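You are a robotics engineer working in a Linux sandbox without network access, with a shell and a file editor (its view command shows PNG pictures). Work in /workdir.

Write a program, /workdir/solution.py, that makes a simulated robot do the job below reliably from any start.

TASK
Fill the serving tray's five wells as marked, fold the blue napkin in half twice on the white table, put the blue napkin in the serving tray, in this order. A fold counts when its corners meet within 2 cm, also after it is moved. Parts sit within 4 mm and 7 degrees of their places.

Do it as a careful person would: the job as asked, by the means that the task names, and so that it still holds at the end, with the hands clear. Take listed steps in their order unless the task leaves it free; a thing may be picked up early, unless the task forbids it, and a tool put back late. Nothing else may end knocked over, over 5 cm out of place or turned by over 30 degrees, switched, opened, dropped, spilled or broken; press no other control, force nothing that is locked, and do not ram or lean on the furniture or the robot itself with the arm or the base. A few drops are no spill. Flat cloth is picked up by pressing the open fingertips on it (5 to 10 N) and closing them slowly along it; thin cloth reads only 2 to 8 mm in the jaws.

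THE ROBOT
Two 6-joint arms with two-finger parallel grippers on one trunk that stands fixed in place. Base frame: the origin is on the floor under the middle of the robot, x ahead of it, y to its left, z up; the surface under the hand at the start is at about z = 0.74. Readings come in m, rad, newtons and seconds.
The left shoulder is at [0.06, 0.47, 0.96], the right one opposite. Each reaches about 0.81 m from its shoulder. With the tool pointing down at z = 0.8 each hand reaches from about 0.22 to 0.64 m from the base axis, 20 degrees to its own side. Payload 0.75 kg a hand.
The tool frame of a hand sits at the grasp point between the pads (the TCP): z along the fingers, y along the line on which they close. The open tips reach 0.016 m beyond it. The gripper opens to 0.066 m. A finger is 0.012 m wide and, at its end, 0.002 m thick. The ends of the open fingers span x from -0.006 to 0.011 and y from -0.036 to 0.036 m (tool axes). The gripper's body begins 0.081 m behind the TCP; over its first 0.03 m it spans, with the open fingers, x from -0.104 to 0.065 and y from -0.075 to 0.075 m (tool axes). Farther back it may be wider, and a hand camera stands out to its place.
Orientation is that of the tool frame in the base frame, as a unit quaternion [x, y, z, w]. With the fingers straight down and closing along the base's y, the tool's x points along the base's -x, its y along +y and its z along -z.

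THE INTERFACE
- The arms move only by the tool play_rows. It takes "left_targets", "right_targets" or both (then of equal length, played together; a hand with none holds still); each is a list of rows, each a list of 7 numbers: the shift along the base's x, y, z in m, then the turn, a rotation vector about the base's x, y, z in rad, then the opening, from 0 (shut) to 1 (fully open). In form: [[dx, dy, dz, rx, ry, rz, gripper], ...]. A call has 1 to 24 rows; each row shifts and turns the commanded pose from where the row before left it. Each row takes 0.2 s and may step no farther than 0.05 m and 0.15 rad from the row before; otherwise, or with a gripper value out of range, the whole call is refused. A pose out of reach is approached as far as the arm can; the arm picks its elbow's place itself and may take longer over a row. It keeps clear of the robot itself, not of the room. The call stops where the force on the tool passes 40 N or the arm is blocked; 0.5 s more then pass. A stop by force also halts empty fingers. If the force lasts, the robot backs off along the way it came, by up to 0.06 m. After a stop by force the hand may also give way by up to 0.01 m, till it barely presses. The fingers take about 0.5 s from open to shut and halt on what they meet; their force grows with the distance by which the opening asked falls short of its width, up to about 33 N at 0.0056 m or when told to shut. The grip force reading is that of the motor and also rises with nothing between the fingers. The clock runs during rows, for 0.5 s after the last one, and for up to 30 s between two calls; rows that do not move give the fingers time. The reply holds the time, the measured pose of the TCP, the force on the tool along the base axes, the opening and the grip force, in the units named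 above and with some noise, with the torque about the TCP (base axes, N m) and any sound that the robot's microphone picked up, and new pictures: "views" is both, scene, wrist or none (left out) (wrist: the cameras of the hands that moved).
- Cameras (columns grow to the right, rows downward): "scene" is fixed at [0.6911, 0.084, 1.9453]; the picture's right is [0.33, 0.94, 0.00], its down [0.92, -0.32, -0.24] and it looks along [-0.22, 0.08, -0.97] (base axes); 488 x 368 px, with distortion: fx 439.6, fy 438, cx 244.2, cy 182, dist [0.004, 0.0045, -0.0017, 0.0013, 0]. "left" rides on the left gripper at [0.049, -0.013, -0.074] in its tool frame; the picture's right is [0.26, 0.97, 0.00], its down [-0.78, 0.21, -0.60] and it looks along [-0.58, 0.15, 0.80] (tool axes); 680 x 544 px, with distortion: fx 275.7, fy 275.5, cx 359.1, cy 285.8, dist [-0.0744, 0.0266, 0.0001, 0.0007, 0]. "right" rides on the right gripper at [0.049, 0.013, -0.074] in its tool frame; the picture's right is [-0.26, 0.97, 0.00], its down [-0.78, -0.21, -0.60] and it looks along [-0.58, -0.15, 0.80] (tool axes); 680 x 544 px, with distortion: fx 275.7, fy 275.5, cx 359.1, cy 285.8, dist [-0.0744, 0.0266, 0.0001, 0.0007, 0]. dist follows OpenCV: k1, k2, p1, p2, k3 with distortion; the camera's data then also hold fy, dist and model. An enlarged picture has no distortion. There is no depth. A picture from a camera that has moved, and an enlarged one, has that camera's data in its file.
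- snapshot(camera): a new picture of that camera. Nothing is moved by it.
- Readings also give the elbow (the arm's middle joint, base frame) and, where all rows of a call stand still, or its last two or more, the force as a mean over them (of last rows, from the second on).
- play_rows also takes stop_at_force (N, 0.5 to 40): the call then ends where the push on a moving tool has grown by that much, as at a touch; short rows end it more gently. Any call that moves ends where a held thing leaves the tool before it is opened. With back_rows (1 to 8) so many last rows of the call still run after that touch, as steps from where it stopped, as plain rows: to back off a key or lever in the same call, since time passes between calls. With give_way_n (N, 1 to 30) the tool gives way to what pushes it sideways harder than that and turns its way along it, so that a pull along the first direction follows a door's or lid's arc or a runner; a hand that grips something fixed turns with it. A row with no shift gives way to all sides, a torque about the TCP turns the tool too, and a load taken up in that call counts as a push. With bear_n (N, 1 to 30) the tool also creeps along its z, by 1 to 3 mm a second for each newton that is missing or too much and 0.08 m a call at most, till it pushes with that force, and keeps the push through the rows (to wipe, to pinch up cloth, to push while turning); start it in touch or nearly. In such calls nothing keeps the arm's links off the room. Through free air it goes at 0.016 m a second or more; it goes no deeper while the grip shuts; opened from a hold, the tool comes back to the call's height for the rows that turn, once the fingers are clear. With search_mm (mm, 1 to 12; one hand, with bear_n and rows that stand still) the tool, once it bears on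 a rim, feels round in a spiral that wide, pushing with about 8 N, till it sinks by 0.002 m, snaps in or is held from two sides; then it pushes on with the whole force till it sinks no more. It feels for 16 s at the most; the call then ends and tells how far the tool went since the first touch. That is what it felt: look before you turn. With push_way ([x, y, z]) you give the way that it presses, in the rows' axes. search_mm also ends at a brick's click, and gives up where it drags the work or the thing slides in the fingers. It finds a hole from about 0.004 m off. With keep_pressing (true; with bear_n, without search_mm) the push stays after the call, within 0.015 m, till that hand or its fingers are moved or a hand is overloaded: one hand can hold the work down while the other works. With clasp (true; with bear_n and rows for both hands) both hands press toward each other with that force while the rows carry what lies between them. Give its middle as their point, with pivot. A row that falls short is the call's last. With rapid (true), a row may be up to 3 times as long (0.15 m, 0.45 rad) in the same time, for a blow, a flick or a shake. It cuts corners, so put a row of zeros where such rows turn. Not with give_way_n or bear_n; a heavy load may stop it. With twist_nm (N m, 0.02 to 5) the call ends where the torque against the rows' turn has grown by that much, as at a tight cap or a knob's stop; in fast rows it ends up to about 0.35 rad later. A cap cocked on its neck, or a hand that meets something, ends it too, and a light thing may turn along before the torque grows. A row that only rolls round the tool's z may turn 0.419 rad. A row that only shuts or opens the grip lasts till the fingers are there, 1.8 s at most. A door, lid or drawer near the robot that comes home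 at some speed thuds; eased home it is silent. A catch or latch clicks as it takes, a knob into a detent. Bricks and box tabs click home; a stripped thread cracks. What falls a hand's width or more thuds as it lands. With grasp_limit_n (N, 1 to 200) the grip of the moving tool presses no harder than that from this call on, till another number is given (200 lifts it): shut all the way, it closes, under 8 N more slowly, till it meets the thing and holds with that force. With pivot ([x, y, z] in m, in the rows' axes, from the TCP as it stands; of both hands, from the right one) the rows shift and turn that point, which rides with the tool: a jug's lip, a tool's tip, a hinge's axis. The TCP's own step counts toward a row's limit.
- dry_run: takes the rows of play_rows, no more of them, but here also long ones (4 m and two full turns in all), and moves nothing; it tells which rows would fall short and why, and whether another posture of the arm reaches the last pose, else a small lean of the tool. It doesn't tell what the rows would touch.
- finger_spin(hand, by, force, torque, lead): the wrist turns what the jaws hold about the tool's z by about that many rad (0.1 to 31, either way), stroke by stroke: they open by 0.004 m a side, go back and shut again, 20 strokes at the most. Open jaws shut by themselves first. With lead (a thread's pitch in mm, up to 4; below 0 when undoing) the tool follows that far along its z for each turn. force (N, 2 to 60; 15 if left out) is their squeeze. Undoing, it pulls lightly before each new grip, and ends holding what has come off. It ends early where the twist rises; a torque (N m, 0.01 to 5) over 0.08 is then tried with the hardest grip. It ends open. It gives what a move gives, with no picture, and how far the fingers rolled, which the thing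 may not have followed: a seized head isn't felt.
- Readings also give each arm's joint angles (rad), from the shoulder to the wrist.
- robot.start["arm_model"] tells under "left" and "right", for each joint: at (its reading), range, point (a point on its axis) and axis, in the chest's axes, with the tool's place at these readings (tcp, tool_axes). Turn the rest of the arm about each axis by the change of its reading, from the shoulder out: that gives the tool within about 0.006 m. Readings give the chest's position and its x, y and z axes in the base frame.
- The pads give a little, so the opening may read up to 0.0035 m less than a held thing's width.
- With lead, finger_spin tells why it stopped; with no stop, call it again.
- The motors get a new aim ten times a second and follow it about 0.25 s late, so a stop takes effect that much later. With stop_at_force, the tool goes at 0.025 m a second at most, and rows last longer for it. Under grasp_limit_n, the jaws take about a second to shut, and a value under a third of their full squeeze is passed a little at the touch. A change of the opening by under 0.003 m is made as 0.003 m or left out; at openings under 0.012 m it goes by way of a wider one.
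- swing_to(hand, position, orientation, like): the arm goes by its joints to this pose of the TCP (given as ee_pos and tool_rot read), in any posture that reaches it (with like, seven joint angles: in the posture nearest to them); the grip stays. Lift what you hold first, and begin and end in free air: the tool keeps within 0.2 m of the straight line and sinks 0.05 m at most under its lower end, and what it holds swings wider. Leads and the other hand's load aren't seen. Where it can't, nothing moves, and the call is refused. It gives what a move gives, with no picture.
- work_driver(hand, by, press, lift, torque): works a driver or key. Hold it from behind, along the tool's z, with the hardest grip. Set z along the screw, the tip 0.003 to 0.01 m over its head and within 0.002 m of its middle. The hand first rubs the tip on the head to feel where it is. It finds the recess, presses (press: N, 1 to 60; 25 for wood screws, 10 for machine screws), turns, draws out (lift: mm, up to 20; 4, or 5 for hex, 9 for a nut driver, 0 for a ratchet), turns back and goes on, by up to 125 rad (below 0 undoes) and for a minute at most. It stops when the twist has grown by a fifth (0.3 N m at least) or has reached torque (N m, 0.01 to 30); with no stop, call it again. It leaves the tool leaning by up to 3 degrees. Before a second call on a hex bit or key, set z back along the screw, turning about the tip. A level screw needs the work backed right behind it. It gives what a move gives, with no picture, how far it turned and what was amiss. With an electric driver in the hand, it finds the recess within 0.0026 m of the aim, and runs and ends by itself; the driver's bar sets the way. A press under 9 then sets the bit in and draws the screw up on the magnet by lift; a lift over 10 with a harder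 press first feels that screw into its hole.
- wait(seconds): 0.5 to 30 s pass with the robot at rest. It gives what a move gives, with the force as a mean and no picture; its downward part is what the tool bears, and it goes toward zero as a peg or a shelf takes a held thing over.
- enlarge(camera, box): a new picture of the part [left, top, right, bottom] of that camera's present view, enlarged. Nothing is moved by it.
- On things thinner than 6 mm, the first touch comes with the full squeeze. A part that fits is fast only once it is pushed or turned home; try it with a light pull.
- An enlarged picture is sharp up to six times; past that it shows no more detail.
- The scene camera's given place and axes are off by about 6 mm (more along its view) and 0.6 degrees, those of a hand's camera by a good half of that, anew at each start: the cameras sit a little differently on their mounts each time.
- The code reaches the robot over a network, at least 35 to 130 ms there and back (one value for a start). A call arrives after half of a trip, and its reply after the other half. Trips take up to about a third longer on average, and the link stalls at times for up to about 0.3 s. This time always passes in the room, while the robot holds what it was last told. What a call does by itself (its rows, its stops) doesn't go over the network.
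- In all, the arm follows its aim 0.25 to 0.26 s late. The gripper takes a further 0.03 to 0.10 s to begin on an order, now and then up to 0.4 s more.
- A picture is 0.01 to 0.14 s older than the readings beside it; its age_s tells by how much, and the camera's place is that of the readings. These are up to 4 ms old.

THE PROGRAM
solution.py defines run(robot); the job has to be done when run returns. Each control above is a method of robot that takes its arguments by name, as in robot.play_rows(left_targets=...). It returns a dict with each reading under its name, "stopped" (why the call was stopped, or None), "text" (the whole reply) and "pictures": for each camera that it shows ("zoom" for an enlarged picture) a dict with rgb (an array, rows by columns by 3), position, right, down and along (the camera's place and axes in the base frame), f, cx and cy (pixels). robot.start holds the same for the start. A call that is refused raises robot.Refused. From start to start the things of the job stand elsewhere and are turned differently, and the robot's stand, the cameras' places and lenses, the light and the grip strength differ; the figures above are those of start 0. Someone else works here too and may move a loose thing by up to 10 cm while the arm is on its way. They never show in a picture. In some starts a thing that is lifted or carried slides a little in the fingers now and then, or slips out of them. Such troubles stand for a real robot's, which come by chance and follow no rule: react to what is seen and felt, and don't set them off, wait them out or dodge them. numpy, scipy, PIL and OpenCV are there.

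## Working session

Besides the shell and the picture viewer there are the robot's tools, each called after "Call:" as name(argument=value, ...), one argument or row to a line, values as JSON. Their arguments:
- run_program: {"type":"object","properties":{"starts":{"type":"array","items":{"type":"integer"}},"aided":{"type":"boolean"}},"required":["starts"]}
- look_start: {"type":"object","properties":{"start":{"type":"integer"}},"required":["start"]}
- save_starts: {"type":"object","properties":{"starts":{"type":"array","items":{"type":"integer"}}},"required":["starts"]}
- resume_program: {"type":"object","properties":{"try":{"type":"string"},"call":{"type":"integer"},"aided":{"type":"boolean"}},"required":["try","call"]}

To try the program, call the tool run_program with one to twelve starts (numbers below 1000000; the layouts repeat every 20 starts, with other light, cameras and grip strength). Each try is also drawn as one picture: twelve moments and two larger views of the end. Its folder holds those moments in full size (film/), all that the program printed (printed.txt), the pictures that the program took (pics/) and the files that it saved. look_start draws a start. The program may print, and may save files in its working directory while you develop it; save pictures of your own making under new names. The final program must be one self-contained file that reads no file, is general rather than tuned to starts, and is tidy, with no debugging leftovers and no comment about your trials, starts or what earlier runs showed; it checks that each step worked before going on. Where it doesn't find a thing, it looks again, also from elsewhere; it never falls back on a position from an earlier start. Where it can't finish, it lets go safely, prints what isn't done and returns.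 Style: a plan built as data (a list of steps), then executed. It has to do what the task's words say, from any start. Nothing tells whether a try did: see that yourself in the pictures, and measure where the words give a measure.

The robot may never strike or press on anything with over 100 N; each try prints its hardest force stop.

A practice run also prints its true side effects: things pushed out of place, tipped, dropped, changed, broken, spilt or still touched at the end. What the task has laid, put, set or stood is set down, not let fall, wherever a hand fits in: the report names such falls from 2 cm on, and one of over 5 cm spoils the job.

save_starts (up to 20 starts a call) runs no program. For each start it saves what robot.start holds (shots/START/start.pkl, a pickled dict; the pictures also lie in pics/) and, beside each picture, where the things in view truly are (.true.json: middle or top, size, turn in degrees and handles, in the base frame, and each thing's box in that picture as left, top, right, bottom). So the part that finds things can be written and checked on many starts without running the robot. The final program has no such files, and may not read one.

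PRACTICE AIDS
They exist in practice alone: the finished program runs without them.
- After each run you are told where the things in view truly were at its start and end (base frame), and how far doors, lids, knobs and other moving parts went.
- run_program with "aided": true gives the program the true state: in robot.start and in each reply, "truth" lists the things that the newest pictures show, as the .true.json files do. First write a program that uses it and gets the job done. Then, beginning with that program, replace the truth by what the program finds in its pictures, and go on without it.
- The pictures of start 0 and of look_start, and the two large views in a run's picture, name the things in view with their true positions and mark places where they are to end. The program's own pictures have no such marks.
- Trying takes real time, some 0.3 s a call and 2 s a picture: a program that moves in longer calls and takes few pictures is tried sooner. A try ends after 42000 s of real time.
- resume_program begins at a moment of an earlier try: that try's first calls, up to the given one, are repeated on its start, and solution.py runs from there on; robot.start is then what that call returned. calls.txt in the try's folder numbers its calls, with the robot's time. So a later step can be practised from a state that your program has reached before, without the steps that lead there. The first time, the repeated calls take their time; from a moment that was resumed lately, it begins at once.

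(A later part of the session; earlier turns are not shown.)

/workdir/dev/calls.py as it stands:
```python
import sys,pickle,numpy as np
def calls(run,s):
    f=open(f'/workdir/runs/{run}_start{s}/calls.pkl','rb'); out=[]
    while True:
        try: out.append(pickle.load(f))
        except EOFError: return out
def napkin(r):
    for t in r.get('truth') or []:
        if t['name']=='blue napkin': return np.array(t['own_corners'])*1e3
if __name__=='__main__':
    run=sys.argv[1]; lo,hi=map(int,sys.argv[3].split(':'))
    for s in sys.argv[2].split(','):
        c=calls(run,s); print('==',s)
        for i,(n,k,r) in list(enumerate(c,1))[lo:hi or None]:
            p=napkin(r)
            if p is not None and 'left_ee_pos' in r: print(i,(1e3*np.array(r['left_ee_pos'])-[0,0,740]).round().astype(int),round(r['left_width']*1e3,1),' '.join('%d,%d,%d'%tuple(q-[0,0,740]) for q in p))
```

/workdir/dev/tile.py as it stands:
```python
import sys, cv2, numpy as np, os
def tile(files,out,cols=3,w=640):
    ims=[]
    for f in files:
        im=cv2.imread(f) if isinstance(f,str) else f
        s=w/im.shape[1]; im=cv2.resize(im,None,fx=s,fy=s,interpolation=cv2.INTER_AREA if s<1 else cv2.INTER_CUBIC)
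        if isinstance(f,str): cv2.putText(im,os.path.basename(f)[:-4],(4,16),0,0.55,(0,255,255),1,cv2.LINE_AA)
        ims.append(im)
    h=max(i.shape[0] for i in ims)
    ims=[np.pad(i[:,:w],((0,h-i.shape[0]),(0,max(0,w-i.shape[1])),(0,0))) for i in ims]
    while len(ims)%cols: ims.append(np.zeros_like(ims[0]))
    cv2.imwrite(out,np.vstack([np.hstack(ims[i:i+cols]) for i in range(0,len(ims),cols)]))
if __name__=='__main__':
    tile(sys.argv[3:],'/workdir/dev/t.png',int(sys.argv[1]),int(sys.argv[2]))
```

```bash
cd /workdir && ls runs/069_start501 runs/069_start501/pics | tail -60 | tr '\n' ' '; tail -32 runs/069_start501/calls.txt | cut -c1-110; cat dev/t100.py; cat dev/pic2.py | head -30
```

```text
211_left.json 211_left.png 211_right.json 211_right.png 211_scene.json 211_scene.png 212_right.json 212_right.png 213_right.json 213_right.png 215_left.json 215_left.png 216_left.json 216_left.png 221_scene.json 221_scene.png 222_zoom.json 222_zoom.png 224_scene.json 224_scene.png 225_zoom.json 225_zoom.png 227_scene.json 227_scene.png 228_zoom.json 228_zoom.png 229_left.json 229_left.png 231_left.json 231_left.png 232_left.json 232_left.png 233_left.json 233_left.png 233_scene.json 233_scene.png 234_left.json 234_left.png 234_scene.json 234_scene.png 235_left.json 235_left.png 235_scene.json 235_scene.png 236_left.json 236_left.png 236_scene.json 236_scene.png 237_left.json 237_left.png 238_left.json 238_left.png 240_scene.json 240_scene.png 241_zoom.json 241_zoom.png 243_scene.json 243_scene.png 244_zoom.json 244_zoom.png 182 339.8 s play_rows
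183 341.9 s play_rows
184 345.4 s play_rows
185 346.8 s play_rows
186 349.3 s play_rows
187 351.4 s play_rows
188 354.8 s swing_to
189 358.7 s play_rows
190 358.8 s snapshot
191 359.1 s enlarge
192 360.4 s play_rows
193 360.5 s snapshot
194 361.4 s enlarge
195 362.7 s play_rows
196 362.8 s snapshot
197 363.1 s enlarge
198 367.0 s play_rows
199 368.2 s play_rows
200 371.4 s play_rows
201 374.9 s play_rows
202 378.1 s play_rows
203 381.2 s play_rows
204 383.9 s play_rows
205 386.6 s play_rows
206 388.0 s play_rows
207 389.9 s play_rows
208 392.6 s play_rows
209 392.7 s snapshot
210 393.6 s enlarge
211 394.9 s play_rows
212 395.0 s snapshot
213 395.4 s enlarge
"""scene crops round the napkin: t100.py COLS run:start:call,call ..."""
import sys; sys.path.insert(0,'dev')
import cv2, numpy as np, runpy
from pic2 import files
from tile import tile
from util import loadpic
M=runpy.run_path('solution.py'); View=M['View']
ims=[]
for a in sys.argv[2:]:
    run,s,idx=a.split(':'); fs=files(run,s,'scene')
    for i in map(int,idx.split(',')):
        c=min(x for x in fs if x>=i); v=View(loadpic(fs[c])); im=cv2.imread(fs[c])
        xs,ys=np.meshgrid(np.linspace(0.33,0.65,400),np.linspace(0.26,-0.14,500))
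        px=v.project(np.c_[xs.ravel(),ys.ravel(),np.full(xs.size,0.745)]).reshape(500,400,2).astype('float32')
        o=cv2.remap(im,px[...,0],px[...,1],cv2.INTER_CUBIC); cv2.putText(o,f's{s} {c}',(4,20),0,0.6,(0,255,255),2); ims.append(o)
tile(ims,'dev/t.png',int(sys.argv[1]),360)
"""usage: pic2.py COLS WIDTH run:starts:kind:call,call ... (pictures by my call number, nearest at or after)"""
import sys, glob, os, cv2, numpy as np; sys.path.insert(0,'/workdir/dev')
from tile import tile
from calls import calls
def files(run,s,kind):
    d=f'/workdir/runs/{run}_start{s}/pics/'
    ids=sorted({int(os.path.basename(x).split('_')[0]) for x in glob.glob(d+'*.png')})[1:]
    withpics=[i for i,(n,k,r) in enumerate(calls(run,s),1) if n in('snapshot','enlarge') or k.get('views') not in (None,'none')]
    if len(ids)!=len(withpics): print('count mismatch',len(ids),len(withpics))
    return {c:f for c,i in zip(withpics,ids) for f in [f'{d}{i:03d}_{kind}.png'] if os.path.exists(f)}
if __name__=='__main__':
    ims=[]
    for a in sys.argv[3:]:
        run,starts,kind,idx=a.split(':')
        for s in starts.split(','):
            fs=files(run,s,kind)
            for i in map(int,idx.split(',')):
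                c=min(x for x in fs if x>=i) if i>=0 else sorted(fs)[i]
                im=cv2.LUT(cv2.imread(fs[c]),((np.arange(256)/255)**0.8*255).astype('uint8')); cv2.putText(im,f's{s} {c} {kind}',(4,24),0,0.8*im.shape[1]/680,(0,255,255),2,cv2.LINE_AA); ims.append(im)
    tile(ims,'/workdir/dev/t.png',int(sys.argv[1]),int(sys.argv[2]))
```

View /workdir/runs/069_start501/film.png

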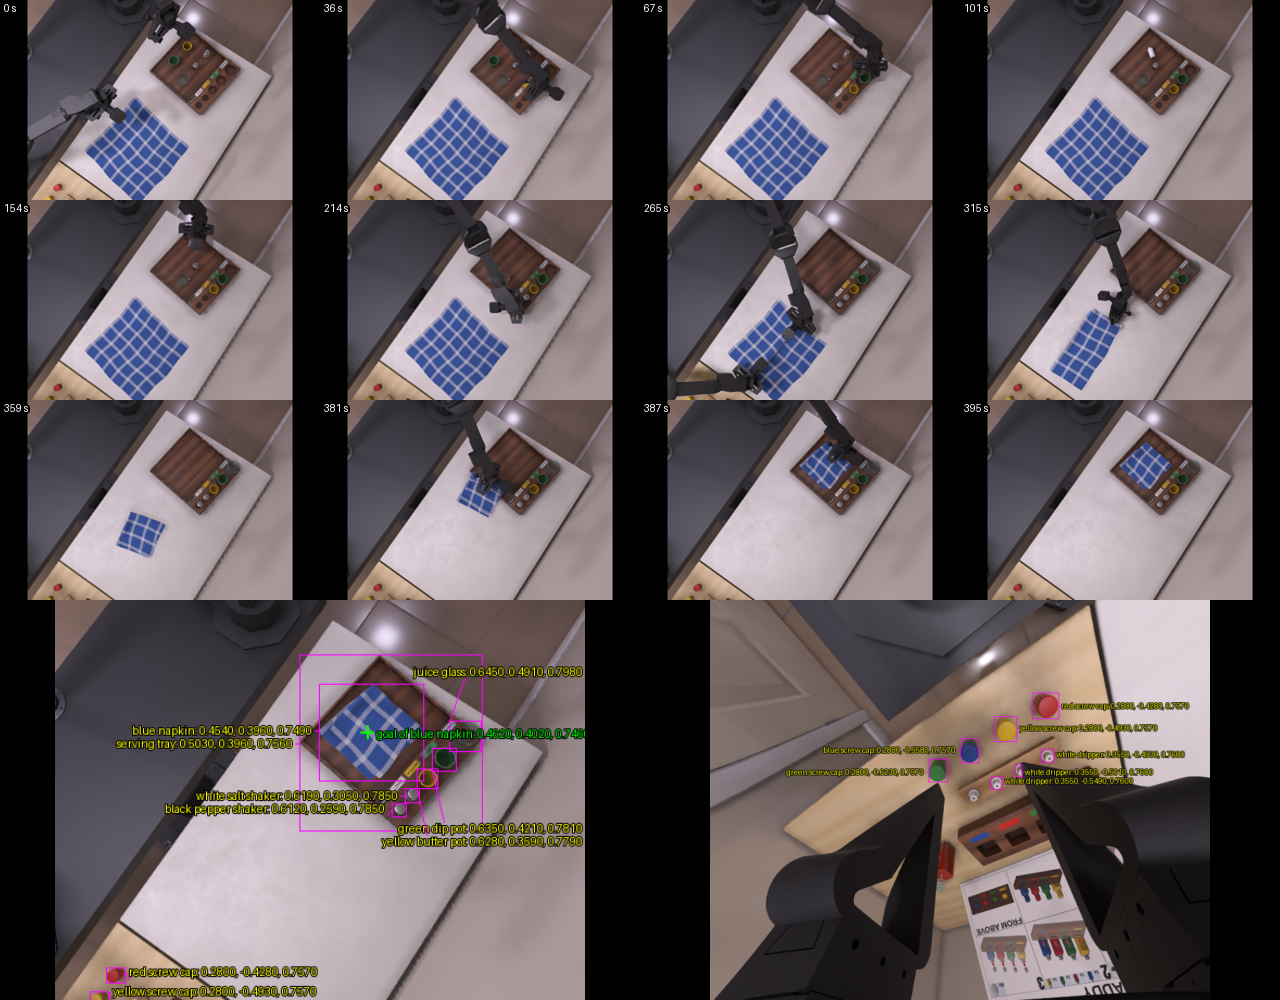

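```bash
cd /workdir && cmp solution.py dev/solution_069.py && wc solution.py && ls runs | tail -15 && ls src dev | head -150
```

```text
  2269  14007 114905 solution.py
068_start263
068_start265
068_start266
069_start500
069_start501
069_start502
069_start503
069_start504
069_start505
069_start506
069_start507
069_start508
069_start509
069_start510
069_start511
dev:
V.json
b.py
base.py
build.sh
calls.py
ck.py
clean.py
clean_before_tidy.py
clean_out.py
col.py
e.py
e1.py
e10.py
e11.py
e12.py
e13.py
e14.py
e15.py
e16.py
e17.py
e18.py
e18m.py
e19.py
e2.py
e20.py
e21.py
e22.py
e23.py
e24.py
e25.py
e26.py
e27.py
e28.py
e29.py
e3.py
e3a.py
e3b.py
e4.py
e5.py
e6.py
e7.py
e8.py
e9.py
ear.py
ear2.py
errm.py
fake.py
fing.pkl
fing.py
fing2.py
fric.py
jl.py
job.py
jobs
jq.py
lag.pkl
lag.py
lag2.py
layouts.txt
lib0.py
m_left0.png
m_left1.png
m_right0.png
m_right1.png
m_scene0.png
m_scene1.png
mont.py
nip.py
o0.png
o5.png
o9.png
offl.py
old_b_arm.py
old_cloth_see.py
optb.py
paths.py
pic.py
pic2.py
play.pkl
rec.py
recpic.py
replay.py
sag.npy
scoop.py
sol_033.py
solution_048.py
solution_069.py
sq.py
src_032
src_033
src_036
src_037
src_038
src_043
src_047
src_048pre
src_052
src_054
src_057
src_059
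src_068
src_069
stiff.npy
sum.py
synth.py
t.png
t1.py
t10.py
t100.py
t101.py
t11.py
t12.py
t13.py
t14.py
t15.py
t16.py
t17.py
t18.py
t19.py
t2.py
t20.py
t21.py
t22.py
t23.py
t24.py
t25.py
t26.py
t27.py
t28.py
t29.py
t3.py
t30.py
t31.py
t32.py
t33.py
t34.py
t35.py
t36.py
t37.py
t38.py
t39.py
t4.py
t40.py
t41.py
t42.py
t43.py
t44.py
t45.py
t46.py
```

```bash
cd /workdir && sed -n 1,420p solution.py
```

```text
"""Fills the serving tray's wells, folds the napkin twice and lays it in the tray."""
import re
from collections import namedtuple
from contextlib import suppress

import cv2
import numpy as np
from scipy import ndimage
from scipy.interpolate import CubicHermiteSpline
from scipy.optimize import least_squares
from scipy.spatial.transform import Rotation

HANDS = ("left", "right")
X, Y, UP = np.eye(3)
TABLE_Z = 0.74


# ---------------------------------------------------------------- geometry

def turn(vector):
    return Rotation.from_rotvec(vector).as_matrix()


def turn_vector(matrix):
    return Rotation.from_matrix(matrix[:3, :3]).as_rotvec()


def pose(position=(0, 0, 0), axes=None):
    result = np.eye(4)
    result[:3, 3] = position
    if axes is not None:
        result[:3, :3] = axes[:3, :3]
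    return result


def inverse(frame):
    return pose(-frame[:3, :3].T @ frame[:3, 3], frame[:3, :3].T)


def apply(frame, points):
    return np.asarray(points, float) @ frame[:3, :3].T + frame[:3, 3]


def nudged(frame, step, pivot=None):
    """The frame shifted by step[:3] and turned by step[3:] about the pivot (default: its origin)."""
    pivot = frame[:3, 3] if pivot is None else pivot
    rotation = turn(step[3:6])
    return pose(pivot + step[:3] + rotation @ (frame[:3, 3] - pivot), rotation @ frame[:3, :3])


def gap(frame, other):
    """The step that takes the frame to the other one."""
    return np.r_[other[:3, 3] - frame[:3, 3], turn_vector(other[:3, :3] @ frame[:3, :3].T)]


def unit(vectors):
    return vectors / (np.linalg.norm(vectors, axis=-1, keepdims=True) + 1e-12)


def heading(vector):
    return np.arctan2(vector[1], vector[0])


def level(angle):
    return np.array([np.cos(angle), np.sin(angle), 0.0])


def wrap(angle):
    return (angle + np.pi) % (2 * np.pi) - np.pi


def pointing_down(yaw, lean=0.0):
    """Tool axes with the hand camera facing along yaw and the fingers leaning that way."""
    return turn(UP * yaw) @ turn([0, -lean, 0]) @ np.diag([-1.0, 1.0, -1.0])


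def grid(*axes):
    return np.stack(np.meshgrid(*axes, indexing="ij"), -1).reshape(-1, len(axes))


# ---------------------------------------------------------------- pictures

class View:
    """A picture together with its lens and the place of its camera."""

    def __init__(self, picture):
        self.rgb = np.asarray(picture["rgb"], np.float32)
        self.size = np.array(self.rgb.shape[1::-1])
        axes = np.stack([picture["right"], picture["down"], picture["along"]], 1)
        self.camera = pose(picture["position"], Rotation.from_matrix(axes).as_matrix())
        self.focal = np.array([picture["f"], picture.get("fy", picture["f"])])
        self.middle = np.array([picture["cx"], picture["cy"]])
        self.dist = np.array(picture.get("dist", np.zeros(5)), float)
        self.hidden = np.zeros(self.rgb.shape[:2], np.uint8)
        self.whites = np.percentile(self.rgb[::4, ::4], 95, axis=(0, 1))
        self.white = self.whites[1]
        self._blurred = {}

    def project(self, points, camera=None):
        local = apply(inverse(self.camera if camera is None else camera), points)
        return self.pixels(local)

    def pixels(self, local):
        depth = np.maximum(local[..., 2], 0.3 * np.linalg.norm(local, axis=-1))
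        x, y = local[..., 0] / depth, local[..., 1] / depth
        k1, k2, p1, p2, k3 = self.dist
        r = x * x + y * y
        gain = 1 + r * (k1 + r * (k2 + r * k3))
        bent = np.stack([x * gain + 2 * p1 * x * y + p2 * (r + 2 * x * x),
                         y * gain + p1 * (r + 2 * y * y) + 2 * p2 * x * y], -1)
        return bent * self.focal + self.middle

    def on_plane(self, pixels, height, camera=None):
        camera = self.camera if camera is None else camera
        flat = (np.asarray(pixels, float).reshape(-1, 1, 2) - self.middle) / self.focal
        flat = cv2.undistortPoints(flat, np.eye(3), self.dist).reshape(-1, 2)
        rays = np.c_[flat, np.ones(len(flat))] @ camera[:3, :3].T
        return camera[:3, 3] + rays * ((height - camera[2, 3]) / rays[:, 2:])

    def sees(self, pixels, margin=3):
        inside = ((pixels > margin) & (pixels < self.size - 1 - margin)).all(-1)
        index = np.clip(pixels, 0, self.size - 1).astype(int)
        return inside & (self.hidden[index[..., 1], index[..., 0]] == 0)

    def colour(self, pixels, blur=0.7):
        if blur not in self._blurred:
            self._blurred[blur] = cv2.GaussianBlur(self.rgb, (0, 0), blur)
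        return sample(self._blurred[blur], pixels)


def sample(image, pixels):
    """The image's values at these pixel positions, interpolated."""
    flat = np.asarray(pixels, np.float32).reshape(-1, 2)
    padded = np.pad(flat, ((0, -len(flat) % 1024 or 1024 * (len(flat) == 0)), (0, 0))).reshape(-1, 1024, 2)
    values = cv2.remap(image, padded, None, cv2.INTER_LINEAR, borderMode=cv2.BORDER_REPLICATE)
    return values.reshape(-1, *image.shape[2:])[:len(flat)].reshape(*np.shape(pixels)[:-1], *image.shape[2:])


class Edges:
    """Points on a thing's edges, each with its direction and its look.

    A look is the change of log colour from the edge's left to its right, then the least brightness of its lighter
    side as a share of the picture's white.
    """

    def __init__(self, points=(), tangents=(), looks=()):
        self.points, self.tangents = np.reshape(points, (-1, 3)), np.reshape(tangents, (-1, 3))
        self.looks = np.reshape(looks, (-1, 4))

    def __len__(self):
        return len(self.points)

    def __add__(self, other):
        return Edges(np.r_[self.points, other.points], np.r_[self.tangents, other.tangents],
                     np.r_[self.looks, other.looks])

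    def __getitem__(self, index):
        return Edges(self.points[index], self.tangents[index], self.looks[index])

    def moved(self, frame):
        return Edges(apply(frame, self.points), self.tangents @ frame[:3, :3].T, self.looks)

    @staticmethod
    def line(start, end, look, count):
        start, end = np.array(start, float), np.array(end, float)
        shares = (np.arange(count)[:, None] + 1) / (count + 1)
        return Edges(start + shares * (end - start), [unit(end - start)] * count, [look] * count)

    @staticmethod
    def circle(middle, radius, look, count):
        angles = np.arange(count) * 2 * np.pi / count
        radial = np.stack([np.cos(angles), np.sin(angles), 0 * angles], 1)
        return Edges(middle + radius * radial, np.cross(UP, radial), [look] * count)

    def in_picture(self, view, camera):
        """Pixel positions, and the unit normals that point to each edge's right."""
        pixels = view.project(self.points, camera)
        along = unit(view.project(self.points + 1e-4 * self.tangents, camera) - pixels)
        return pixels, np.stack([-along[:, 1], along[:, 0]], 1)


def likeness(view, left, right, looks):
    """Near 1 where the colours left and right of an edge have the expected look, 0 or less where they don't."""
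    seen, expected = np.log((right + 8) / (left + 8)), looks[..., :3]
    dot = np.einsum("...i,...i", seen, expected)
    power = (expected ** 2).sum(-1)
    astray = np.maximum(np.einsum("...i,...i", seen, seen) - dot ** 2 / power, 0) / power
    score = np.clip(dot / power, -0.3, 1.0) - 1.5 * np.minimum(np.sqrt(astray), 0.4) * (dot > 0)
    light = np.maximum(left[..., 1], right[..., 1]) >= looks[..., 3] * view.white
    return np.where(light, score, np.minimum(score, 0))


def locate_edges(view, edges, camera, radius):
    """Where each edge lies in the picture, sought along its normal; also which were in view and which were found."""
    pixels, normals = edges.in_picture(view, camera)
    offsets = np.arange(-radius - 2, radius + 2.01, 0.5)
    colours = view.colour(pixels[:, None] + normals[:, None] * offsets[:, None])
    score = likeness(view, colours[:, :-8], colours[:, 8:], edges.looks[:, None])
    slope = np.maximum(((colours[:, 6:-2] - colours[:, 2:-6]) * unit(edges.looks[:, None, :3])).sum(-1), 0)
    offsets = offsets[4:-4]
    merit = np.maximum(score, 0) * np.sqrt(slope) * np.exp(-0.5 * (offsets / (radius + 1)) ** 2)
    best = merit.argmax(1)
    near = slope * (abs(offsets - offsets[best][:, None]) <= 2)
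    weights = np.maximum(near - 0.6 * near.max(1, keepdims=True), 0) + 1e-9 * (offsets == offsets[best][:, None])
    shift = (weights * offsets).sum(1) / weights.sum(1)
    visible = view.sees(pixels + 3 * normals) & view.sees(pixels - 3 * normals)
    found = visible & (score[np.arange(len(best)), best] > 0.25) & (abs(shift) < radius - 0.25)
    return pixels + normals * shift[:, None], normals, visible, found


class Fit:
    """Parameters refined till a model's edges lie on those of a picture.

    edges_at(parameters) gives the edges and camera_at(parameters) the camera's pose among them. The parameters are
    scaled so that each is expected to be about 1 or less, and are held toward zero by that much.
    """

    def __init__(self, view, edges_at, camera_at, guess, radii=(8, 5, 3, 3)):
        x = np.array(guess, float)
        for radius in radii:
            targets, normals, visible, found = locate_edges(view, edges_at(x), camera_at(x), radius)

            def misfit(y):
                return ((view.project(edges_at(y).points, camera_at(y)) - targets) * normals).sum(1)[found]

            errors = misfit(x)
            slopes = np.stack([(misfit(x + 1e-3 * row) - errors) * 1e3 for row in np.eye(len(x))], 1)
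            for _ in range(4):
                weights = 1 / (1 + (errors / (0.25 * radius)) ** 2) / 1.5 ** 2
                normal = slopes.T @ (slopes * weights[:, None]) + np.eye(len(x))
                x -= np.linalg.solve(normal, slopes.T @ (weights * errors) + x)
                errors = misfit(x)
        self.x, self.covariance = x, np.linalg.inv(normal)
        self.count = int((abs(errors) < 1.2).sum())
        self.share = self.count / max(visible.sum(), 1)


def best_camera(view, edges, camera, pivot, steps, width):
    """Of the camera's poses after these steps about the pivot, the one under which the edges match best."""
    edges = edges[view.sees(view.project(edges.points, camera), -20)]
    if len(edges) < 10:
        return camera
    edges = edges[::len(edges) // 200 + 1]
    _, normals = edges.in_picture(view, camera)
    scores = []
    for chunk in np.array_split(steps, len(steps) // 400 + 1):
        turns = Rotation.from_rotvec(chunk[:, 3:]).as_matrix()
        places = pivot + chunk[:, :3] + turns @ (camera[:3, 3] - pivot)
        pixels = view.pixels((edges.points - places[:, None]) @ (turns @ camera[:3, :3]))
        left, right = (view.colour(pixels + side * width * normals, width / 2) for side in (-1, 1))
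        scores.append((likeness(view, left, right, edges.looks) * view.sees(pixels)).sum(1))
    return nudged(camera, steps[np.concatenate(scores).argmax()], pivot)


# ---------------------------------------------------------------- the arms

FULL_OPENING, THINNEST_HOLD = 0.066, 0.0009
TIP = np.array([0.0035, 0.0, 0.016])
FINGER_OUTLINE = np.array([[0.01593, 0.01748, -0.02], [0.00856, 0.0005, 0.01757],
                           [-0.00134, 0.00007, 0.01647], [-0.02433, 0.00638, -0.048]])
FINGER_LOOK = (1.0, 0.9, 0.9, 0.0)
MOVING_JOINTS = [0, 1, 3, 4, 5, 6]
LONGEST_SPAN = 0.586


class Trouble(Exception):
    """A step did not work out."""


def finger_outlines(width):
    return [(FINGER_OUTLINE + [0, width / 2, 0]) * [1, side, 1] for side in (-1, 1)]


def finger_edges(width):
    edges = Edges()
    for outline in finger_outlines(width):
        for index, count in enumerate((14, 5, 20)):
            ends = outline[index:index + 2]
            edges += Edges.line(*(ends if outline[0, 1] > 0 else ends[::-1]), FINGER_LOOK, count)
    return edges


class Arm:
    """One arm: its kinematics, and what the pictures have shown of how its tool truly lies.

    The error of the readings is put down to offsets of the six joints, of the tool on the wrist, and of the whole arm
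    in the scene camera's frame. Each fitted hand picture refines these offsets.
    """

    SPREAD = np.r_[0.012, 0.012, 0.015, 0.03, 0.025, 0.04, [0.001] * 3, 0.004, 0.004, 0.01, 0.015, 0.015, 0.002, 0.012]
    UNEXPLAINED = np.r_[[0.001] * 3, [0.003] * 3]

    def __init__(self, name, start):
        self.name, self.hand = name, 1 if name == "right" else -1
        model = start["arm_model"][name]
        chest = pose(start["chest position"], np.array(start["chest axes"]).T)
        self.joint_points = apply(chest, np.array(model["point"])[MOVING_JOINTS])
        self.joint_axes = unit(np.array(model["axis"])[MOVING_JOINTS] @ chest[:3, :3].T)
        self.rest_angles = np.array(model["at"])[MOVING_JOINTS]
        self.limits = np.array(model["range"])[MOVING_JOINTS]
        self.rest_tool = chest @ pose(model["tcp"], Rotation.from_matrix(np.array(model["tool_axes"]).T).as_matrix())
        self.shoulder = self.joint_points[1]
        self.wrist = apply(inverse(self.rest_tool), self.joint_points[4])
        self.offsets = np.zeros(len(self.SPREAD))
        self.covariance = np.diag(self.SPREAD ** 2)
        self.extra = np.zeros(6)
        self.read(start)
        self.senses = np.zeros(6)
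        self.restart(nudged(self.reading, 0.85 * self.lead(self.angles)))
        self.opening = min(self.width, FULL_OPENING)
        self.mount = inverse(self.reading) @ View(start["pictures"][name]).camera
        self.mount_share = 0.5

    def read(self, reply):
        name = self.name
        self.reading = pose(reply[name + "_ee_pos"], Rotation.from_quat(reply[name + "_tool_rot"]).as_matrix())
        self.angles = np.array(reply[name + "_joint angles"])[MOVING_JOINTS]
        self.width = reply[name + "_width"]

    def restart(self, command):
        """Takes note that the robot holds this command and has come to rest."""
        self.command, self.aim, self.trim = command, self.reading, np.zeros(6)

    def correct(self):
        """Takes what the arm has fallen short of its aim as something to make up for in the next short moves."""
        self.trim, self.aim = self.trim + gap(self.reading, self.aim), self.reading

    def lead(self, angles):
        """How far the command has to be ahead of the reading to make up for weight and for the joints' friction."""
        tool, slopes = self.kinematics(angles)
        lever = -slopes[2] - np.cross(slopes[3:].T, tool[:3, :3] @ self.wrist)[:, 2]
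        sag = [0, 3.02 * lever[1] - 0.23, 0.98 * lever[2] + 0.21, 0, 0.04 - 2.24 * slopes[2, 4], 0]
        slack = np.array([0.25, 0.03 + 1.46 * lever[1], 0.47, 0.12, 0.08, 0.32])
        return slopes @ np.radians(0.9 * slack * self.senses - sag)

    def rows(self, plan, plain):
        """The rows of play_rows for a list of readings with their openings, and the command after each of them.

        Plain rows keep the lead as it is. A row that moves the fingers gets a small shift, or it would wait for them.
        """
        rows, commands, aim, angles, opening = [], [self.command], self.aim, self.angles_for(self.aim), self.opening
        for reading, width in plan:
            if plain:
                command = nudged(reading, gap(self.aim, self.command))
            else:
                before, angles = angles, self.angles_for(reading)
                self.senses = np.clip(self.senses + wrap(angles - before) / 0.001, -1, 1)
                self.trim *= np.exp(-np.linalg.norm(gap(aim, reading)[:3]) / 0.1)
                command = nudged(reading, self.lead(angles) + self.trim)
            step = gap(commands[-1], command)
            if len(plan) > 2 and width != opening and np.linalg.norm(step[:2]) < 0.00095:
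                step[:2] += unit(reading[:2, 0]) * np.copysign(0.001, step[:2] @ reading[:2, 0])
            step /= max(1.0, np.linalg.norm(step[:3]) / 0.0495, np.linalg.norm(step[3:]) / 0.148)
            rows.append([*step.tolist(), float(np.clip(width / FULL_OPENING, 0, 1))])
            commands.append(nudged(commands[-1], step))
            aim, opening = reading, width
        return rows, commands[1:]

    def kinematics(self, angles):
        """The tool's pose at these joint angles, and how it moves with each of them."""
        frame, axes, points = np.eye(4), [], []
        for axis, point, change in zip(self.joint_axes, self.joint_points, angles - self.rest_angles):
            axes.append(frame[:3, :3] @ axis)
            points.append(apply(frame, point))
            rotation = cv2.Rodrigues(axis * change)[0]
            frame = frame @ pose(point - rotation @ point, rotation)
        tool = frame @ self.rest_tool
        return tool, np.r_[np.cross(axes, tool[:3, 3] - points).T, np.transpose(axes)]

    def angles_for(self, tool, wrist=None):
        """The joint angles that give this pose, with the elbow up and the wrist bent down (1), up (-1) or as it is."""
        reach = apply(tool, self.wrist) - self.shoulder
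        rest_reach = self.joint_points[4] - self.shoulder
        swing = wrap(heading(reach) - heading(rest_reach)) * self.joint_axes[0, 2]
        angles = np.r_[self.rest_angles[0] + swing, 0.3, 1.6, 0.0, 1.2, 0.0]
        angles[5] = turn_vector(tool[:3, :3] @ self.kinematics(angles)[0][:3, :3].T) @ self.kinematics(angles)[1][3:, 5]
        for _ in range(14):
            reached, slopes = self.kinematics(angles)
            step = np.linalg.solve(slopes.T @ slopes + 1e-5 * np.eye(6), slopes.T @ gap(reached, tool))
            angles = angles + step / max(1.0, 2.5 * abs(step).max())
            if abs(step).max() < 2e-4:
                break
        if angles[4] * (wrist or self.angles[4]) < 0:
            angles[3:] = angles[3:] * [1, -1, 1] + [np.pi, 0, np.pi]
        return np.r_[angles[:3], wrap(angles[3:])]

    def bring(self, angles, joints, point, target):
        """Changes these three of the angles till the point, given in the tool's frame, is at the target."""
        for _ in range(5):
            tool, slopes = self.kinematics(angles)
            moves = slopes[:3, joints] + np.cross(slopes[3:, joints].T, tool[:3, :3] @ point).T
            missing = target - apply(tool, point)
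            angles[joints] += np.linalg.solve(moves.T @ moves + 1e-5 * np.eye(3), moves.T @ missing)
        return self.kinematics(angles)[0]

    def wrist_way(self, angles, wrist_angles, tips):
        """Readings that take the fingertips through these points while the wrist turns evenly to these angles."""
        angles, way = angles.copy(), []
        for tip, wrist in zip(tips, np.linspace(angles[3:], wrist_angles, len(tips) + 1)[1:]):
            angles[3:] = wrist
            way.append(self.bring(angles, [0, 1, 2], TIP, tip))
        return way

    def way_between(self, start, end, step):
        """Poses on the straight way from after start up to end; a wide turn goes round as the wrist allows."""
        way, angles = [start], [self.angles_for(tool) for tool in (start, end)]
        stages = int(abs(angles[1][5] - angles[0][5]) // 1.8) * 2
        for share in np.arange(1, stages) / max(stages, 1):
            turned = self.kinematics(angles[0] + share * (angles[1] - angles[0]))[0]
            way += straight(way[-1], pose(between(start, end, share)[:3, 3], turned), step)
        return way[1:] + straight(way[-1], end, step)

    def route(self, tools, step):
        """Readings that lead through these true poses."""
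        way = [self.aim]
        for tool in tools:
            way += self.way_between(way[-1], self.reading_for(tool), step)
        return way[1:]

    def span(self, tool):
```

```bash
cd /workdir && cmp solution.py dev/solution_069.py && echo same; wc -l src/*; grep -n "^class \|^def \|^# -----" solution.py | sed -n 1,200p
```

```text
same
   252 src/a_geom.py
   431 src/b_arm.py
   170 src/c_cloth_see.py
   359 src/d_tray_see.py
   552 src/e_fill.py
   421 src/f_fold.py
   130 src/g_carry.py
   111 src/z_dev.py
  2426 total
18:# ---------------------------------------------------------------- geometry
20:def turn(vector):
24:def turn_vector(matrix):
28:def pose(position=(0, 0, 0), axes=None):
36:def inverse(frame):
40:def apply(frame, points):
44:def nudged(frame, step, pivot=None):
51:def gap(frame, other):
56:def unit(vectors):
60:def heading(vector):
64:def level(angle):
68:def wrap(angle):
72:def pointing_down(yaw, lean=0.0):
77:def grid(*axes):
81:# ---------------------------------------------------------------- pictures
83:class View:
131:def sample(image, pixels):
139:class Edges:
182:def likeness(view, left, right, looks):
193:def locate_edges(view, edges, camera, radius):
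211:class Fit:
238:def best_camera(view, edges, camera, pivot, steps, width):
255:# ---------------------------------------------------------------- the arms
266:class Trouble(Exception):
270:def finger_outlines(width):
274:def finger_edges(width):
283:class Arm:
530:def between(start, end, share):
534:def straight(start, end, step):
541:def raised(tool, height):
545:def tip_at(point, axes):
550:class Body:
681:# ---------------------------------------------------------------- seeing the napkin
689:class Map:
715:def check_edges(plan):
735:def flat(point, yaw):
740:def on_table(points):
744:def rigid_fit(points, places):
751:class Cloth:
796:class Weave:
843:def see_napkin(body, height):
851:# ---------------------------------------------------------------- seeing the tray and its parts
883:def ring(count):
888:def standing(part, ground, yaw, slant=0.0):
894:def lying(part, ground, yaw):
900:def lies(top):
904:def box_distance(points, boxes):
909:def ground_height(points):
917:def beyond_bay(points):
922:def propped(part, top, tray):
936:def axis_points(part, top):
941:def tray_edges(eye):
958:def spot_tray(view):
979:def fit_tray(view, frame):
995:def circle_colours(view, frame, steps, radii, count):
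1003:def top_match(view, part, frame, steps, width):
1018:def outline(view, part, frame, count=48):
1028:def stepped(points, frame, steps):
1033:def outline_colours(view, part, frame, steps, width):
1040:def outline_match(view, part, frame, steps, width):
1046:def shows_top(view, part, top):
1051:def close_match(view, part, frame, steps, width):
1064:def hue_match(view, part, colours):
1071:def tint_match(view, part, frame, steps):
1080:def side_points(view, part, top, angles, depths):
1086:def side_match(view, part, frame, steps, width):
1103:def refine_top(view, part, frame, ways, reach, match=top_match):
1113:def side_light(views, part, top):
1126:def cap_contrast(view, part, top):
1133:def refine_lying(view, part, top, tray, reach):
1145:def refine_either_way(view, part, top, tray, reach):
1153:def spot_standing(view, part, tray, places):
1164:def spot_lying(view, part, tray, places):
1179:def spot_part(view, part, tray, others, mistakes):
1207:# ---------------------------------------------------------------- filling the wells
1223:class Cramped(Trouble):
1227:def finger_points(opening):
1235:def hand_points(opening):
1240:def cruising(arm, tool):
1245:def parked(arm, place):
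1249:def park(body, arms, place=0):
1254:def unwind(body, arm):
1262:def stand_down(body):
1272:class Tray:
1348:def get_bearings(body, tray):
1370:def holding(part, top, axes):
1375:def wide_opening(part):
1379:def unease(arm, tray, part, tool, opening):
1391:def repeats(tool, tried):
1396:def choose_grips(arm, tray, part, tried):
1429:def take_part(body, tray, part, axes):
1468:def carry_way(arm, tray, part, held, goal, spare=0.012):
1479:def find_in_hand(view, part, top, across):
1495:def seat_part(body, tray, part, held, axes):
1552:def free_spots(tray, part):
1560:def choose_place(arm, tray, part, start, held, goals):
1575:def set_down(body, tray, part, held, place):
1590:def put_back(body, tray, part, held):
1602:def side_grips(arm, tray, part, top, leans, rolls=(0,), by_ends=False, tried=()):
1617:def choose_righting(arm, tray, part, tried):
1641:def stand_up(body, tray, part, tried):
1677:def rake(body, tray, part):
1695:def move_to_well(body, tray, part, tried):
1711:def make_room(body, tray, part, waiting):
1724:def fill_well(body, tray, part, waiting=()):
1747:# ---------------------------------------------------------------- taking hold of cloth
1753:def astride(arm, point, yaw, opening, spare=0.012):
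1760:def nip(anchor, outward, opening, axes, tilt, lag):
1775:def backed_off(arm, tool):
1779:def lift_off(body, arms):
1783:def press(body, edges, pinches, force, hover, tries=1, **options):
1812:def drag(body, edges, holds, shift, force):
1820:def pinch(body, edges, pinches, force, hover, tries=1, is_sound=lambda: True):
1844:def check_hold(arms):
1849:def let_go(body, arm, outward, opening, way_off=((0, 0.03), (0, 0.08))):
1862:# ---------------------------------------------------------------- the first fold
1869:def scooping(tip, way, lean, opening):
1875:def lower_tip(arm):
1879:def draw_clear(body, tray, cloth):
1893:def gathered_evenly(body, frame):
1904:def smooth(body, cloth):
1913:def take_sides(body, tray, weave):
1938:def crease_end(arm, tray):
1950:def fold_once(body, tray, weave):
2000:def see_strip(body, weave):
2015:def flat_edges(strip, weave, left_end):
2021:# ---------------------------------------------------------------- the second fold
2034:def take_open_corner(body, tray, weave):
2071:def take_closed_corner(body, weave):
2089:def fold_again(body, tray, weave):
2130:def see_square(body, floor):
2144:# ---------------------------------------------------------------- laying the napkin in the tray
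2149:def towing(start, end):
2159:def towing_heights(tray, frames):
2172:def crosses_wells(tray):
2177:def bay_frame(tray):
2186:def lay_in_tray(body, tray):
2211:def straighten(body, tray, part):
2230:def check_tray(body, tray):
2241:# ---------------------------------------------------------------- the plan
2246:def make_plan():
2258:def run(robot):
```

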